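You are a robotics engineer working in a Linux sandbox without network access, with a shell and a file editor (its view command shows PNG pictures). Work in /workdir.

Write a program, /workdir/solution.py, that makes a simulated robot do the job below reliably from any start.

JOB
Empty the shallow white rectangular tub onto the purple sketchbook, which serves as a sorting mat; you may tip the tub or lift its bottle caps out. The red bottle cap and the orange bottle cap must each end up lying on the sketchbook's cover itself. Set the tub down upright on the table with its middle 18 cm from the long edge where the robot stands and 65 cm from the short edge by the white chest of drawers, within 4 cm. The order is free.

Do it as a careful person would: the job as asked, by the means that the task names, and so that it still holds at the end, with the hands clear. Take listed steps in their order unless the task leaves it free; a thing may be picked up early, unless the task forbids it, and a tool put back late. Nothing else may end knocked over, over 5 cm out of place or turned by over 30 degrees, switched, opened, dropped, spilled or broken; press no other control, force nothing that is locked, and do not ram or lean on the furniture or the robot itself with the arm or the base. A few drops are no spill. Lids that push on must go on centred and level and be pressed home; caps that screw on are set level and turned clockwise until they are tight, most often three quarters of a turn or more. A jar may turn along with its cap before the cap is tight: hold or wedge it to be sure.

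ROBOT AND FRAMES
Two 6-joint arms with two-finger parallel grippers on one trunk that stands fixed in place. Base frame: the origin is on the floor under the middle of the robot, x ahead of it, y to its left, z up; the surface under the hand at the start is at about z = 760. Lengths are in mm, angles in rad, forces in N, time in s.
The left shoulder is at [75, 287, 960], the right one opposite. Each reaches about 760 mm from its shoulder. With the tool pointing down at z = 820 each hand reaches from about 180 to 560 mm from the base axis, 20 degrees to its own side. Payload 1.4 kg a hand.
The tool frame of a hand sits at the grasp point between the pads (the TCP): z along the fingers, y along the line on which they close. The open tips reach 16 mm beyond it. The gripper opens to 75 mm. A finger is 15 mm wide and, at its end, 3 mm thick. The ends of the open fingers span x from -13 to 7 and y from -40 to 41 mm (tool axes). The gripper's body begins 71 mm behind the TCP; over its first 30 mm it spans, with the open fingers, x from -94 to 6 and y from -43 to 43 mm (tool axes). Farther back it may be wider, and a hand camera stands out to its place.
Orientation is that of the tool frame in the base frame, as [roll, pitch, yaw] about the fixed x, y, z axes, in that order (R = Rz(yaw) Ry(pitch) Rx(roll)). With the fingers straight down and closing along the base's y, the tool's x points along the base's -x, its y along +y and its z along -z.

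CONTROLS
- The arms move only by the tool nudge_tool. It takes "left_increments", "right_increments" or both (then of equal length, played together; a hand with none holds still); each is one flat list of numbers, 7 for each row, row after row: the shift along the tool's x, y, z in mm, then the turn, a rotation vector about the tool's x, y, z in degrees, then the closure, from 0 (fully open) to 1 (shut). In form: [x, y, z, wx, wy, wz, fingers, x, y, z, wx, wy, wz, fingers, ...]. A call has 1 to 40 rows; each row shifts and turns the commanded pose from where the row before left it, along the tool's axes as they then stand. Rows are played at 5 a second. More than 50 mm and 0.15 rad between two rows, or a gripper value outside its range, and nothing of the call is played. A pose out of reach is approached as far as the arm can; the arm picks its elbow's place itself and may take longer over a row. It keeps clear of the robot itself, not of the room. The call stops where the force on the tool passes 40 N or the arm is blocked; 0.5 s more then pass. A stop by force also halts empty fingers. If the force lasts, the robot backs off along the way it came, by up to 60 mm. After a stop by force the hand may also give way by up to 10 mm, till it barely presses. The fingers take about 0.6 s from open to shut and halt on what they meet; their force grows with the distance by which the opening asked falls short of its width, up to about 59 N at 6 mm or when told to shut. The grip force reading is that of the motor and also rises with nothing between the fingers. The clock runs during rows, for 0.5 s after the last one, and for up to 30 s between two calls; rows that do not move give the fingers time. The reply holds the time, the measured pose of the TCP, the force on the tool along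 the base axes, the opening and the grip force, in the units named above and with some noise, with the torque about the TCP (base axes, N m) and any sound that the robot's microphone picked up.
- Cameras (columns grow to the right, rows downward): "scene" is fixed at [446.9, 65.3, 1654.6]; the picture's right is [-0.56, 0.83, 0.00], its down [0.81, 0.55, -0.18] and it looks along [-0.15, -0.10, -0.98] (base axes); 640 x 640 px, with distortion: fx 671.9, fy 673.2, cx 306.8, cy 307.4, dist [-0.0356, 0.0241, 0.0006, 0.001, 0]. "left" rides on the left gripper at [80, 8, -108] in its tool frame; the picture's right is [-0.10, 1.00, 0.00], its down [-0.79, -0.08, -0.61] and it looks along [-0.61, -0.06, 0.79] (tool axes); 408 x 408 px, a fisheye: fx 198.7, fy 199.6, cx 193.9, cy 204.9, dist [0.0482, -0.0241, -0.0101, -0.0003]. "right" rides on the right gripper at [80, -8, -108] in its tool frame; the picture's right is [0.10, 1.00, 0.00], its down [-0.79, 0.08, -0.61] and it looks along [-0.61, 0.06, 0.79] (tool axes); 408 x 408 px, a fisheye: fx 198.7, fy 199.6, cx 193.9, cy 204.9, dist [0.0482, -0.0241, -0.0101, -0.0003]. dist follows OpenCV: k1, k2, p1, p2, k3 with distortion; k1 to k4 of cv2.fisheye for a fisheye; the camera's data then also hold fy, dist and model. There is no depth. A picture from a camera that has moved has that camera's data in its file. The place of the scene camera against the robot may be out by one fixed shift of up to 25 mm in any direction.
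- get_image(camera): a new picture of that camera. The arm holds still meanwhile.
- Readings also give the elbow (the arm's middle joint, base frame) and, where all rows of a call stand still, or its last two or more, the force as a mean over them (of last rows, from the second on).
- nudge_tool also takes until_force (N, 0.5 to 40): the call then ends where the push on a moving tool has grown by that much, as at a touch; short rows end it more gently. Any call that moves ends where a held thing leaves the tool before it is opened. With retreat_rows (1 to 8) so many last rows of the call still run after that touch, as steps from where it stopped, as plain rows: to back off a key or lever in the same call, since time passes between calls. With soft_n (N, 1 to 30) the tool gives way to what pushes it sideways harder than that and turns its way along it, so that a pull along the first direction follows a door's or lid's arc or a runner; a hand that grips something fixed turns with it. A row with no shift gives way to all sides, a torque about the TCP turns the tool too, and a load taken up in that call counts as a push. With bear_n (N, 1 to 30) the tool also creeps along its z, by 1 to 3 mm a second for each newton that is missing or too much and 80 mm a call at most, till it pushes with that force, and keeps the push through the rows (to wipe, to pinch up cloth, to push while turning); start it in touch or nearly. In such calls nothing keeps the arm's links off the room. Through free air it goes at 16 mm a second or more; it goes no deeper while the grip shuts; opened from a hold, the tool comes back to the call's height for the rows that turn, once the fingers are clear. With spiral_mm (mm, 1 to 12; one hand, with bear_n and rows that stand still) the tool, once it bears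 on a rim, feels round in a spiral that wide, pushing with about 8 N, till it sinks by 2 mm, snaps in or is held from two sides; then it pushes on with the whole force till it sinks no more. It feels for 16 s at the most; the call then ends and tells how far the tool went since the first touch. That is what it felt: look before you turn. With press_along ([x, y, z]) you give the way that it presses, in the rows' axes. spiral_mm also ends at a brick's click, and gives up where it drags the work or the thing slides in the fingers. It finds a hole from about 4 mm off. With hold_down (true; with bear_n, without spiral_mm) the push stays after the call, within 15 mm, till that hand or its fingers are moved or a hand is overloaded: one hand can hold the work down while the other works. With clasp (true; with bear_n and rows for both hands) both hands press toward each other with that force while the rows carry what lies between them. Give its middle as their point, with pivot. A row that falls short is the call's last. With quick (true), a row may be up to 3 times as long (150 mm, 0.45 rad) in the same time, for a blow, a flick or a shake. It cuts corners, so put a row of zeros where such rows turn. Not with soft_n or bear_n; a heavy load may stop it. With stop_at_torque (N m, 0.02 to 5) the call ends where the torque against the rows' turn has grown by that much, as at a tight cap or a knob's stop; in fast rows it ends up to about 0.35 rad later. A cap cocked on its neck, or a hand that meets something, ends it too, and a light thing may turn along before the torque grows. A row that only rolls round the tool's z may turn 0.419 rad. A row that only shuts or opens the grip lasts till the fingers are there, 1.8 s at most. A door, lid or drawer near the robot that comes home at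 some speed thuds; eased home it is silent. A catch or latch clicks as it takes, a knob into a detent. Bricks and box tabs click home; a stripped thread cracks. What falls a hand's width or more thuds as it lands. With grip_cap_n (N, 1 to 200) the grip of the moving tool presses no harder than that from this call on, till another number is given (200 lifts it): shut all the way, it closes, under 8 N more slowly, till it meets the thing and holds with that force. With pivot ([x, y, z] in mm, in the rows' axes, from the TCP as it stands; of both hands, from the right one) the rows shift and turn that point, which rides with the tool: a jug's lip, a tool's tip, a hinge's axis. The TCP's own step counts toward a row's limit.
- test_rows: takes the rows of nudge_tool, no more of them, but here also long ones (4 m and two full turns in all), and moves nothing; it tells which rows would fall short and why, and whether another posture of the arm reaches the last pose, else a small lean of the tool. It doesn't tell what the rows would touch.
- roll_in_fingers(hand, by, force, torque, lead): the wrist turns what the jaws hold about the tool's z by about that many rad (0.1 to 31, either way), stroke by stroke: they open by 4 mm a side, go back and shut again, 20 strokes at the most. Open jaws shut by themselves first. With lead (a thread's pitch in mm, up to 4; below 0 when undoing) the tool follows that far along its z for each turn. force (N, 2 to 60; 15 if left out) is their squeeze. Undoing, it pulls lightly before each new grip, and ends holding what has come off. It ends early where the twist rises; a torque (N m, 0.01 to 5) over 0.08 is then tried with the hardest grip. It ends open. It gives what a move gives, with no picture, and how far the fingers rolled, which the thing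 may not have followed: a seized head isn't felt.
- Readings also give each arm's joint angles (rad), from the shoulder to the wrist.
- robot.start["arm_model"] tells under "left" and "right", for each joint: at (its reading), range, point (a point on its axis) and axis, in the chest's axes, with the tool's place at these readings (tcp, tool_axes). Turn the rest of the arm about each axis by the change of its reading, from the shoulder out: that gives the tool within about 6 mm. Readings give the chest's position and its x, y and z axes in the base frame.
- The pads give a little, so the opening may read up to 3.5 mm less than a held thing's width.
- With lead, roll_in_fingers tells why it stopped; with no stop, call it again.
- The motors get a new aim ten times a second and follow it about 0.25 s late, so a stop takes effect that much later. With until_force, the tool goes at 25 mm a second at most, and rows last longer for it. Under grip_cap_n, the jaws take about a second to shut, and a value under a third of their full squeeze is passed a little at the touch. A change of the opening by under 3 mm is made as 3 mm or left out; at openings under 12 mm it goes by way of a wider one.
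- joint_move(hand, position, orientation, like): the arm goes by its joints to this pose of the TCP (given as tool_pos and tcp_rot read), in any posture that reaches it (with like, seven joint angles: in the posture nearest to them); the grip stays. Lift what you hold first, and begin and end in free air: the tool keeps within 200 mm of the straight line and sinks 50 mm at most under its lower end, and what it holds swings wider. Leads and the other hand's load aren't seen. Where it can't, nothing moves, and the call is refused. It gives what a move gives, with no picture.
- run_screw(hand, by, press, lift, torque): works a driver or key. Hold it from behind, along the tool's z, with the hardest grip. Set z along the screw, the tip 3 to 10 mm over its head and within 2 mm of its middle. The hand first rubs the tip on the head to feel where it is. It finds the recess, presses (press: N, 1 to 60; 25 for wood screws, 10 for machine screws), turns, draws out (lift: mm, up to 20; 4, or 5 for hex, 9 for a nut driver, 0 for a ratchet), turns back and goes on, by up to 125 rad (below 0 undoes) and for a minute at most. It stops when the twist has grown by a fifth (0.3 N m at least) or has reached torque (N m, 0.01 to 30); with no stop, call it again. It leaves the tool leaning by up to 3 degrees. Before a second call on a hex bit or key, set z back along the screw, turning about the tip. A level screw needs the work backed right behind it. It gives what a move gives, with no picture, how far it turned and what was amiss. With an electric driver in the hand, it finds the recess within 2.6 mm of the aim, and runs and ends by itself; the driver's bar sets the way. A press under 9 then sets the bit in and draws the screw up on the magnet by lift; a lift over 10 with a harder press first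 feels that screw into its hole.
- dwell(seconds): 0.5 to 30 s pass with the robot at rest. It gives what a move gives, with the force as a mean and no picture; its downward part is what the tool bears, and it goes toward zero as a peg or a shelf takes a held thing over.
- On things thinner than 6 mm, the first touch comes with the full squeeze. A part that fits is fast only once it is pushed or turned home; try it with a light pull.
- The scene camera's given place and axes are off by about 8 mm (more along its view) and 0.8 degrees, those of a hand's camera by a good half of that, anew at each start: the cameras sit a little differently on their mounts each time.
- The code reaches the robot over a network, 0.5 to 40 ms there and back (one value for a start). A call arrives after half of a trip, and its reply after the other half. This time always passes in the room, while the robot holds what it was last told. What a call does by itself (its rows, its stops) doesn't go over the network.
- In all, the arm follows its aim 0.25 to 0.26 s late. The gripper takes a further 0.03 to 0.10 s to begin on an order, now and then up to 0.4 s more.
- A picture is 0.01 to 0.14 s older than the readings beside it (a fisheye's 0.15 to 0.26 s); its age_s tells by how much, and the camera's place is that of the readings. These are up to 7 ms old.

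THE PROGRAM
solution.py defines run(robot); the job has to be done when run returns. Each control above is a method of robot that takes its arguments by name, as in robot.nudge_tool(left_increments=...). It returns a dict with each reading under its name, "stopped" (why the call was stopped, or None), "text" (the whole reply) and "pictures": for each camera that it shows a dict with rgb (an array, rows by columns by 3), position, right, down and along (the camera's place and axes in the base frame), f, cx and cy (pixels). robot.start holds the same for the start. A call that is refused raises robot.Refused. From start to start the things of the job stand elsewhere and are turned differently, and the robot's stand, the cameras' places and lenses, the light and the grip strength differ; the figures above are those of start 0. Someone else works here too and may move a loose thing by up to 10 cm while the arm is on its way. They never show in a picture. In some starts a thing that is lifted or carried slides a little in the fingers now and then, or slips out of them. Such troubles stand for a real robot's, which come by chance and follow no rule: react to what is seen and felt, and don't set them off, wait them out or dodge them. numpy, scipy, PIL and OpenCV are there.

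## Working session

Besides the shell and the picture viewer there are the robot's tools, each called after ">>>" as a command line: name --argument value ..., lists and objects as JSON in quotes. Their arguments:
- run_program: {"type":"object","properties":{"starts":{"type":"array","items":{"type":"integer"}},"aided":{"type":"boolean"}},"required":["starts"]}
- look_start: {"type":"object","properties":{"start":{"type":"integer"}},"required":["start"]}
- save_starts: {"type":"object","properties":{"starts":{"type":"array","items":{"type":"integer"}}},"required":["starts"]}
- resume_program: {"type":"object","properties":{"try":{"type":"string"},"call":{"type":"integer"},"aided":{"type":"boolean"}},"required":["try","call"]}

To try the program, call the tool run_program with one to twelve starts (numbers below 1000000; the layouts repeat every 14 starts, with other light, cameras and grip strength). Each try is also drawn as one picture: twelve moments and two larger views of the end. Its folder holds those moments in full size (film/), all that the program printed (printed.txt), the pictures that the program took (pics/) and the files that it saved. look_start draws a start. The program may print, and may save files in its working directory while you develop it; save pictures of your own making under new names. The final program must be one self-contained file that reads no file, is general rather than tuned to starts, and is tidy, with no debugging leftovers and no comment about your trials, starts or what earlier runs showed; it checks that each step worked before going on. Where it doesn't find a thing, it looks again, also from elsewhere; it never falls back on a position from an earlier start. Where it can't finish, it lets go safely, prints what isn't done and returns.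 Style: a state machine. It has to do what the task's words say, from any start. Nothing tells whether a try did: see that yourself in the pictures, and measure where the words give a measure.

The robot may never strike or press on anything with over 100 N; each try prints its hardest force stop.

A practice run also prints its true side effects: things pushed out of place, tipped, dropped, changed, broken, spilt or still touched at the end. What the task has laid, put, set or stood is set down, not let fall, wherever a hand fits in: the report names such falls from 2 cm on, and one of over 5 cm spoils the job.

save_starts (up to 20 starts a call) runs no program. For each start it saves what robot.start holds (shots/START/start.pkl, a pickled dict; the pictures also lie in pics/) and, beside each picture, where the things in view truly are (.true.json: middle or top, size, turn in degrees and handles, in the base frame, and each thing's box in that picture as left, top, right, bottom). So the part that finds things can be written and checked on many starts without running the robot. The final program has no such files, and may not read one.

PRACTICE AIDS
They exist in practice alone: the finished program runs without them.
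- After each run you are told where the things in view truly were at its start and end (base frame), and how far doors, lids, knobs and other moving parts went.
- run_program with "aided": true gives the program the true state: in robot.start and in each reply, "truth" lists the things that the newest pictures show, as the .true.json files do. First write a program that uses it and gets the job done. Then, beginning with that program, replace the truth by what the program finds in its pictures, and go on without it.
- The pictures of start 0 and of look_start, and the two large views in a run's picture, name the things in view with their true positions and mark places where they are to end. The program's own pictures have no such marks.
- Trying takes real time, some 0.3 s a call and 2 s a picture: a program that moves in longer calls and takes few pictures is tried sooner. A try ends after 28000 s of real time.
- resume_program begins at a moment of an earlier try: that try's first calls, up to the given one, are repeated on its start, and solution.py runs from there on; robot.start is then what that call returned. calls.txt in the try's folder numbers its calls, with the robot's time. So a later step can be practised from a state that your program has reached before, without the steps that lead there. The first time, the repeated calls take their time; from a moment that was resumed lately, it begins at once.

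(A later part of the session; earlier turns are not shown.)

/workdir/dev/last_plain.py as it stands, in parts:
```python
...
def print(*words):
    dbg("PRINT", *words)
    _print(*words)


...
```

```bash
cd /workdir && sed -n 800,1172p solution.py
```

```text
        waits = {}
        for shape in CAPS:
            if not (self.missing & {shape, BOOK} or self.on_cover(shape)):
                beside = TUB in self.things and 0 < self.things[TUB].distance(self.things[shape].xy) < 45
                waits[shape] = 3 if beside else 0
        if TUB not in self.missing and self.tub_error() > TUB_TOLERANCE:
            waits[TUB] = 2.5
        return min((shape for shape in waits if self.tries[shape] < MAX_TRIES),
                   key=lambda shape: waits[shape] + self.tries[shape], default=None)

    def laying_room(self, xy):
        """The gap that the cap would keep at these places from the cover's edge and other things."""
        gaps = [-thing.distance(xy) if thing.shape is BOOK else thing.distance(xy) - 8
                for thing in self.others(self.target)]
        return np.min(gaps, axis=0) - self.target.width / 2

    def plan_laying(self, arm, lean, leans=()):
        """A hold over a free place well within the cover, if need be with one of `leans`."""
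        book, options = self.things[BOOK], []
        obstacles = [thing for thing in self.others(self.target) if thing.shape is not BOOK]
        places = (book.xy + square_grid(BOOK.length / 2, 16) @ book.axes).reshape(-1, 2)
        for xy, room in zip(places, self.laying_room(places)):
            for new_lean in {lean, *leans} if room > 8 else ():
                hold = Hold(arm, xy, arm.chain.bearing(xy), new_lean, self.target.width + RELEASE_GAP)
                clearance = hold.clearance(book.top, obstacles)
                if clearance > 5:
                    options.append((0.2 * apart(xy, arm.chain.points[0]) - min(room, 28) - 2 * min(room, 18)
                                    - clearance + 150 * abs(new_lean - lean), hold))
        return cheapest_reachable(options)

    def plan_relay(self, arm, lean):
        """A hold over a free place on the table from which the other arm can take the cap."""
        options = []
        for xy in (self.goal + [-20, 120] + square_grid(100, 25)).reshape(-1, 2):
            room = min(thing.distance(xy) for thing in self.others(self.target))
            if room > 50 and abs(xy[0] - self.goal[0]) < 70:
                options.append((abs(xy[1]) - min(room, 80),
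                                Hold(arm, xy, arm.chain.bearing(xy), lean, self.target.width + RELEASE_GAP)))
        return cheapest_reachable(options)

    def hold_cost(self, hold):
        """What speaks against a hold: an awkward posture, and that its like has failed before."""
        return (30 * abs(hold.lean - BEST_LEAN) + 8 * abs(hold.yaw - hold.arm.chain.bearing(hold.xy))
                + 30 * sum(map(hold.resembles, self.failed_holds)))

    def cap_hidden(self, hold):
        return hold.hidden(self.things[self.target], self.others(self.target))

    def cap_hold_cost(self, hold):
        return self.hold_cost(hold) + self.cap_hidden(hold) ** 2 / 4

    def cap_clearance(self, hold):
        cap = self.things[self.target]
        depth = cap.base if hold.opening else cap.top
        return hold.clearance(depth, [thing for thing in self.others(self.target) if thing.top > depth])

    def plan_cap_grip(self):
        """A hold on the cap that shows it to the camera, leaves room round the fingers and suits
        the laying as well."""
        cap, options = self.things[self.target], []
        for arm, lean in product(self.arms, LEANS):
            laying = self.plan_laying(arm, lean)
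            margin = -self.things[BOOK].distance(laying.xy) if laying else 0
            cost = (60 if arm is self.right and not laying else 0) - 0.8 * min(margin, 40)
            for (yaw, span), gap in product(cap.spans(), (6, 9, 12)):
                hold = Hold(arm, cap.xy, yaw, lean, span + 2 * gap)
                room = min(self.cap_clearance(hold), gap)
                if room > -2:
                    options.append((cost + self.cap_hold_cost(hold) - 6 * min(room, 9) - 0.3 * gap + 0.5 * span, hold))
        return cheapest_reachable(options)

    def plan_cap_drag(self):
        """A hold with the shut fingers on top of the cap."""
        cap, options = self.things[self.target], []
        for arm, lean, yaw in product(self.arms, LEANS, YAWS):
            hold = Hold(arm, cap.xy, yaw, lean, 0.0)
            options.append((self.cap_hold_cost(hold) - 6 * self.cap_clearance(hold), hold))
        return cheapest_reachable(options)

    def wall_hold(self, arm, wall, yaw, lean):
        """A hold on the middle of the wall that faces the direction `wall`, nearest to `yaw`."""
        tub = self.things[TUB]
        quarter = round((wall - tub.yaw) / (np.pi / 2))
        facing = tub.yaw + quarter * np.pi / 2
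        half = (TUB.width if quarter % 2 else TUB.length) / 2 - TUB_WALL / 2
        along = facing + np.pi / 2
        along += np.pi * round((yaw - along) / np.pi)
        return Hold(arm, tub.xy + half * heading(facing), along, lean, PINCH_OPENING)

    def plan_tub_grip(self):
        """A hold on a wall and where it can take the tub: to the goal, or else halfway."""
        tub = self.things[TUB]
        for share in (1.0, 0.5):
            way, options = share * (self.goal - tub.xy), []
            for arm, quarter, aside, lean in product(self.arms, range(4), (-0.8, 0.8), LEANS):
                hold = self.wall_hold(arm, tub.yaw + quarter * np.pi / 2, arm.chain.bearing(tub.xy) + aside, lean)
                there = replace(hold, xy=hold.xy + way)
                clearance = min(h.clearance(PINCH_Z, self.others(TUB)) for h in (hold, there))
                if clearance > 2 and there.reachable():
                    options.append((self.hold_cost(hold) - 2 * clearance + 0.1 * apart(hold.xy, tub.xy)
                                    + 0.05 * apart(there.xy, arm.chain.points[0]), hold))
            hold = cheapest_reachable(options)
            if hold:
                return hold, tub.xy + way
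        return None, None

    def plan_tub_way(self, start):
        """The places by which the tub's middle goes: straight, or round the sketchbook."""
        tub, end = self.things[TUB], self.destination
        body = (square_grid(1, 0.25).reshape(-1, 2) * [TUB.length / 2, TUB.width / 2]) @ tub.axes

        def room(via):
            places = np.vstack([np.linspace(start, via, 10), np.linspace(via, end, 10)])[:, None] + body
            return min([ROOM] + [thing.distance(places).min() for thing in self.others(TUB)])

        nearer = min(start[0], end[0])
        vias = [(start + end) / 2, np.array([start[0], end[1]]), np.array([end[0], start[1]]),
                np.array([nearer - 25, (start[1] + end[1]) / 2])]
        return max(vias, key=lambda via: round(room(via) / 3)), end

    # -- the states

    def calibrate(self):
        for arm in self.arms:
            arm.open_to(FULL_OPENING)
            for x, y in CALIBRATION_PLACES:
                arm.move(np.array([x, y * arm.outward, TRAVEL_Z + 20]), tool_rotation(0, 0), FAST)
                if arm.calibrate():
                    break
            else:
                print(f"the {arm.side} camera doesn't show its fingertips; its given place has to do")
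        return State.MEASURE_TABLE

    def find_edge(self, arm, outward):
        """A place on the table edge that faces `outward`, measured from close by."""
        for _ in range(6):
            place = arm.view().table_edge(outward, arm.position[:2])
            if place is None:
                xy = arm.position[:2] + 70 * heading(outward)
            else:
                xy = place - 25 * heading(outward)
            xy[0] = max(xy[0], CLEAR_OF_TRUNK + CAMERA[0] + 10)
            if place is not None and apart(xy, arm.position) < 25:
                return place
            arm.move(at_height(xy, TRAVEL_Z + 5), tool_rotation(0, 0), FAST)
        raise Setback("an edge of the table isn't to be seen")

    def measure_table(self):
        short = self.find_edge(self.left, np.pi / 2)
        corner = self.find_edge(self.left, np.pi)
        self.right.move(at_height([self.right.position[0], short[1] - FROM_SHORT_EDGE], TRAVEL_Z + 5), speed=FAST)
        long = self.find_edge(self.right, np.pi)
        along = (corner - long) / apart(corner, long)
        inward = np.array([along[1], -along[0]])
        self.goal = long + FROM_LONG_EDGE * inward + ((short - long) @ along - FROM_SHORT_EDGE) * along
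        print(f"the tub's place is at {self.goal.round()}")
        return State.SURVEY

    def survey(self):
        self.missing = set(SHAPES)
        for place in PARKING:
            for arm in self.arms:
                arm.park(place)
            self.missing -= self.look_from_above()
            if not self.missing:
                break
        for arm, place in product(self.arms, LOOKOUTS):
            if self.missing:
                arm.park(place)
                self.missing -= self.look(arm, [shape for shape in SHAPES if shape in self.missing])
                arm.park()
        self.target, self.hold = self.choose_target(), None
        if self.target is None:
            return State.FINISH
        self.tries[self.target] += 1
        return State.APPROACH_TUB if self.target is TUB else State.APPROACH_CAP

    def hover(self, hold):
        """Bring a hand over a hold, the other one being out of the way."""
        if hold is None:
            raise Setback(f"no hand can take the {self.target.name} where it is")
        if self.hold is not None and self.hold.arm is not hold.arm:
            self.hold.arm.park()
        self.hold = hold
        hold.arm.move(hold.position(HOVER_Z), hold.rotation, FAST)
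        if abs(hold.arm.opening - hold.opening) > 3:
            hold.arm.open_to(hold.opening)
        if self.target not in self.look(hold.arm, self.near(hold.xy)):
            raise Setback(f"the {self.target.name} isn't under the hand")
        return self.things[self.target]

    def approach_cap(self):
        for _ in range(4):
            cap = self.hover(self.plan_cap_grip() or self.plan_cap_drag())
            hold = replace(self.hold, xy=cap.xy)
            if apart(cap.xy, self.hold.xy) < 15 and self.cap_clearance(hold) > -2 and hold.reachable():
                self.hold = hold
                return State.GRIP_CAP if hold.opening else State.DRAG_CAP
        raise Setback(f"the hand doesn't get over the {self.target.name}")

    def cap_offset(self, arm):
        """Measure the cap between the open fingers; returns the way from the pads to it."""
        view, last = arm.view(), self.things[self.target]
        cap, _ = view.fit(last)
        if len(view.outline(cap, 2.0)[0]) < 20 or apart(cap.xy, last.xy) > 18:
            raise Setback(f"the {cap.shape.name} isn't between the fingers")
        self.things[cap.shape] = cap
        return cap.xy - arm.pad[:2]

    def descend(self, tip_height):
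        """Line the hand up over its hold and go straight down."""
        hold, arm = self.hold, self.hold.arm
        arm.move(hold.position(HOVER_Z - 8), hold.rotation)
        arm.settle(hold.position(HOVER_Z - 12), within=3)
        arm.move(hold.position(tip_height))

    def drag_cap(self):
        """Draw a cap that is hemmed in out into the open, with the fingertips on its top."""
        arm, cap = self.hold.arm, self.things[self.target]
        self.descend(cap.top + 6)
        arm.nudge(at_height(self.cap_offset(arm), 0.0))
        arm.touch_down(arm.tip_height - cap.top)
        ways = np.array([DRAG * heading(angle) for angle in np.radians(np.arange(0, 360, 15))])
        rooms = sum(np.min([thing.room(cap.xy + share * ways, cap.xy) for thing in self.others(self.target)], axis=0)
                    for share in (0.3, 1.0))
        arm.nudge(at_height(ways[np.argmax(rooms)], 0.0), speed=GENTLE)
        arm.lift(HOVER_Z)
        return State.SURVEY

    def grip_cap(self):
        arm, cap = self.hold.arm, self.things[self.target]
        self.descend(cap.top)
        offset = self.cap_offset(arm)
        for again in range(3):
            if again:
                arm.nudge(16 * UP)
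            arm.nudge(at_height(offset, 0.0))
            arm.touch_down(arm.tip_height - cap.base)
            if arm.tip_height > cap.base + 8:
                raise Setback(f"the fingers don't get down beside the {cap.shape.name}")
            arm.rise += cap.base - arm.tip_height
            if self.hold.lean > LOW_CAMERA_LEAN or self.cap_hidden(self.hold) > 0.8 * cap.shape.width:
                break
            offset = self.cap_offset(arm)
            if abs(offset @ heading(self.hold.yaw)) < 4:
                break
        arm.shut(CAP_GRIP)
        self.carried_at = 0.0
        self.check_cap_held()
        return State.CARRY_CAP

    def check_cap_held(self):
        spans = [span for _, span in self.things[self.target].spans()]
        if not min(spans) - 8 < self.hold.arm.opening < max(spans) + 4:
            raise Setback(f"the {self.target.name} isn't in the fingers")

    def carry_cap(self):
        """Bring the cap over the cover or, if that is out of this arm's reach, to the other arm."""
        arm = self.hold.arm
        arm.lift(CARRY_Z)
        self.check_cap_held()
        for _ in range(4):
            laying = self.plan_laying(arm, self.hold.lean, LEANS)
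            self.hold = laying or self.plan_relay(arm, self.hold.lean) or self.hold
            arm.move(self.hold.position(CARRY_Z), self.hold.rotation, CARRYING)
            self.check_cap_held()
            if laying is None:
                return State.LAY_CAP
            arm.settle(at_height(laying.position(CARRY_Z)[:2], arm.position[2]), within=5)
            planned = self.laying_room(laying.xy)
            if BOOK not in self.look(arm, [shape for shape in self.near(laying.xy) if shape is not self.target]):
                self.look_from_above()
            elif self.laying_room(arm.pad[:2]) > min(planned - 5, 13):
                return State.LAY_CAP
        raise Setback("no place on the cover is under the hand")

    def lay_cap(self):
        arm = self.hold.arm
        self.check_cap_held()
        floor = self.floor_at(arm.pad)
        arm.touch_down(arm.tip_height - floor)
        self.things[self.target] = Thing(self.target, arm.pad[:2], base=floor)
        self.release(self.target.width + RELEASE_GAP)
        return State.SURVEY

    def release(self, opening):
        self.hold.arm.open_to(opening)
        self.carried_at = None
        self.hold.arm.lift(HOVER_Z)

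    def approach_tub(self):
        for _ in range(4):
            planned, self.destination = self.plan_tub_grip()
            before = self.things[TUB]
            tub = self.hover(planned)
            if self.tub_error() < TUB_TOLERANCE - 5:
                return State.SURVEY
            wall = np.arctan2(*(planned.xy - before.xy)[::-1])
            hold = self.wall_hold(planned.arm, wall, planned.yaw, planned.lean)
            if apart(hold.xy, planned.xy) < 20 and abs(hold.yaw - planned.yaw) < 0.15 and hold.reachable():
                self.hold = hold
                return State.GRIP_TUB
        raise Setback("the hand doesn't get over the tub's wall")

    def grip_tub(self):
        hold, arm = self.hold, self.hold.arm
        self.descend(PINCH_Z)
        arm.settle(hold.position(PINCH_Z), within=2)
        if arm.tip_height > PINCH_Z + 6:
            raise Setback("the fingers don't get down beside the tub's wall")
        arm.shut(TUB_GRIP)
        self.carried_at = arm.tip_height - TABLE_Z
        if arm.opening > TUB_WALL + 4:
            raise Setback("the fingers don't shut on the tub's wall")
        view = arm.view()
        tub, _ = view.fit(self.things[TUB])
        if not view.confirms(tub) or abs(tub.distance(arm.pad)) > 10:
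            raise Setback("the tub's wall isn't between the fingers")
        self.things[TUB], self.pinch = tub, (view, tub)
        return State.CARRY_TUB

    def check_tub_held(self):
        """A tub that is held fast shows in the hand's camera just as it did at the pinch."""
        then, tub = self.pinch
        now = self.hold.arm.view()
        now.position, now.axes = then.position, then.axes
        if now.agreement(tub)[1] > then.agreement(tub)[1] + 0.1:
            raise Setback("the tub has slid in the fingers")

    def carry_tub(self):
        arm, start = self.hold.arm, self.things[TUB].xy
        standing = arm.position
        arm.lift(arm.tip_height + TUB_LIFT)
        for xy in self.plan_tub_way(start):
            self.check_tub_held()
            arm.move(standing + at_height(xy - start, TUB_LIFT), speed=CARRYING)
            self.things[TUB] = replace(self.things[TUB], xy=xy)
        return State.SET_TUB

    def set_tub(self):
        arm = self.hold.arm
        arm.touch_down(arm.tip_height - self.carried_at - TABLE_Z)
        self.release(PINCH_OPENING)
        self.look(arm, (TUB,))
        return State.SURVEY

    def let_go(self):
        """Set down whatever a hand still holds, open it and take the hands away."""
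        if self.carried_at is not None:
            arm = self.hold.arm
            floor = self.floor_at(arm.pad) if self.target.is_round else TABLE_Z
            foot, self.carried_at = self.carried_at, None
            arm.rest(4)                     # fingers that have lost their cap shut meanwhile
            if self.target is TUB or arm.opening > 4:
                arm.touch_down(arm.tip_height - foot - floor)
        for arm in self.arms:
            if arm.closure == 1:
                arm.open_to(arm.opening + (PINCH_OPENING if self.target is TUB else RELEASE_GAP))
            arm.park()
        if self.setbacks > MAX_SETBACKS:
            return State.FINISH
        return State.CALIBRATE if self.goal is None else State.SURVEY

    def report(self):
        undone = [f"the {cap.name} isn't seen lying on the sketchbook" for cap in CAPS if not self.on_cover(cap)]
        if self.tub_error() > 40:
            undone.append("the tub isn't seen at its place")
        print("NOT DONE: " + "; ".join(undone) if undone else
              f"done: both caps lie on the sketchbook, the tub stands {self.tub_error():.0f} mm from its place")


def run(robot):
    Job(robot).run()
```

```bash
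cd /workdir && cat > /tmp/v.py <<'E'
import numpy as np
R={100:((488,163),(510,243),(523,185,164),(357,-98),(580,-200)),
101:((568,223),(568,161),(582,176,-1),(407,-93),(630,-200)),
102:((547,234),(542,155),(573,189,2),(408,-101),(630,-200)),
103:((572,163),(569,84),(603,106,-177),(458,-152),(680,-250)),
104:((511,150),(515,86),(570,121,92),(414,-133),(630,-250)),
105:((576,215),(587,132),(614,174,-176),(460,-94),(680,-200)),
106:((555,81),(561,14),(616,54,94),(464,-195),(680,-300)),
107:((546,121),(541,52),(603,95,-89),(462,-158),(680,-250)),
108:((497,182),(505,116),(526,121,3),(359,-156),(580,-250)),
109:((559,173),(537,96),(577,123,165),(409,-145),(630,-250))}
for s,(r,o,b,t,T) in R.items():
    a=np.radians(b[2]);ax=np.array([[np.cos(a),np.sin(a)],[-np.sin(a),np.cos(a)]])
    out=[]
    for c in (r,o):
        l=ax@(np.array(c)-b[:2]); out.append((l.round(), round(min(74-abs(l[0]),105-abs(l[1]))-15.5), round(min(105-abs(l[0]),74-abs(l[1]))-15.5)))
    print(s,out,'tub err',round(np.hypot(*(np.array(t)-np.array(T)-[-220,100]))))
E
python3 /tmp/v.py; ls runs/028_start104; cat runs/028_start104/printed.txt; grep -h '"sketchbook"' -A8 shots/0/pics/*scene*.true.json 2>/dev/null | head -30
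```

```text
100 [(array([28., 31.]), 31, 28), (array([ 28., -52.]), 30, 6)] tub err 4
101 [(array([-15.,  47.]), 43, 12), (array([-14., -15.]), 45, 43)] tub err 8
102 [(array([-24.,  46.]), 34, 13), (array([-32., -33.]), 26, 26)] tub err 2
103 [(array([ 28., -59.]), 31, 0), (array([35., 20.]), 23, 38)] tub err 3
104 [(array([31., 58.]), 27, 1), (array([-33.,  56.]), 25, 2)] tub err 17
105 [(array([ 35., -44.]), 23, 15), (array([30., 40.]), 29, 18)] tub err 6
106 [(array([31., 59.]), 27, 0), (array([-36.,  58.]), 22, 1)] tub err 6
107 [(array([-27., -57.]), 32, 2), (array([ 42., -63.]), 17, -4)] tub err 8
108 [(array([-26.,  62.]), 27, -4), (array([-21.,  -4.]), 37, 55)] tub err 6
109 [(array([ 30., -44.]), 28, 15), (array([32., 36.]), 27, 22)] tub err 5
calls.txt
film
film.png
pics
printed.txt
solution.py
the tub's place is at [ 402. -150.]
done: both caps lie on the sketchbook, the tub stands 7 mm from its place
{"time_s": 0.0, "things": [{"name": "bottle cap", "centre": [370.0, 60.0, 768.0], "size": [30.0, 30.0, 12.0], "yaw": -90.0, "tilt": 0, "foot_top_z": [762.0, 774.0], "box": [316, 378, 340, 402]}, {"name": "sketchbook", "centre": [581.0, 72.0, 766.0], "size": [155.0, 210.0, 13.0], "yaw": 171.0, "tilt": 0, "foot_top_z": [760.0, 773.0], "box": [142, 432, 344, 640]}, {"name": "bottle cap", "centre": [380.0, 0.0, 770.0], "size": [31.0, 31.0, 17.0], "yaw": -90.0, "tilt": 0, "foot_top_z": [762.0, 779.0], "box": [274, 358, 297, 382]}, {"name": "cap tub", "centre": [380.0, 30.0, 775.0], "size": [150.0, 105.0, 30.0], "yaw": -90.0, "tilt": 0, "foot_top_z": [760.0, 790.0], "box": [234, 317, 376, 450]}, {"name": "craft table", "top": [630.0, -300.0, 760.0], "size": [1440.0, 740.0], "yaw": -90.0}, {"name": "bottle cap", "centre": [570.0, -100.0, 766.0], "size": [28.0, 28.0, 13.0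], "yaw": -90.0, "tilt": 0, "foot_top_z": [760.0, 773.0], "box": [126, 437, 149, 460]}, {"name": "violet paint jar", "centre": [605.0, -317.0, 779.0], "size": [31.0, 31.0, 38.0], "yaw": -98.0, "tilt": 0, "foot_top_z": [760.0, 798.0], "box": [-30, 362, 3, 388]}, {"name": "grass painting", "centre": [611.0, -301.0, 760.0], "corners": [[688.0, -405.0, 760.0], [687.0, -195.0, 760.0], [537.0, -197.0, 760.0], [540.0, -408.0, 760.0]], "top_z": 760.0, "own_corners": [[537.0, -197.0, 760.0], [540.0, -408.0, 760.0], [688.0, -405.0, 760.0], [687.0, -195.0, 760.0]], "lies_open": 1.0, "box": [-30, 299, 95, 483]}, {"name": "paint jar lid", "centre": [640.0, -85.0, 765.0], "size": [29.0, 29.0, 10.0], "yaw": -70.0, "tilt": 180, "foot_top_z": [760.0, 770.0], "box": [101, 490, 126, 514]}, {"name": "wide flat paintbrush", "centre": [563.0, -421.0, 794.0], "size": [187.0, 9.0, 8.0], "yaw": 66.0, "tilt": 1, "foot_top_z": [788.0, 800.0]}, {"name": "mixing cup", "centre": [583.0, -387.0, 775.0], "size": [85.0, 85.0, 30.0], "yaw": -90.0, "tilt": 0, "foot_top_z": [760.0, 791.0], "box": [-30, 302, -16, 354]}, {"name": "paint jar lid", "centre": [715.0, -115.0, 794.0], "size": [29.0, 29.0, 10.0], "yaw": -80.0, "tilt": 0, "foot_top_z": [789.0, 799.0], "box": [38, 529, 64, 555]}, {"name": "white paint jar", "centre": [715.0, -115.0, 779.0], "size": [31.0, 31.0, 38.0], "yaw": -80.0, "tilt": 0, "foot_top_z": [760.0, 798.0], "box": [47, 526, 72, 554]}]}
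```

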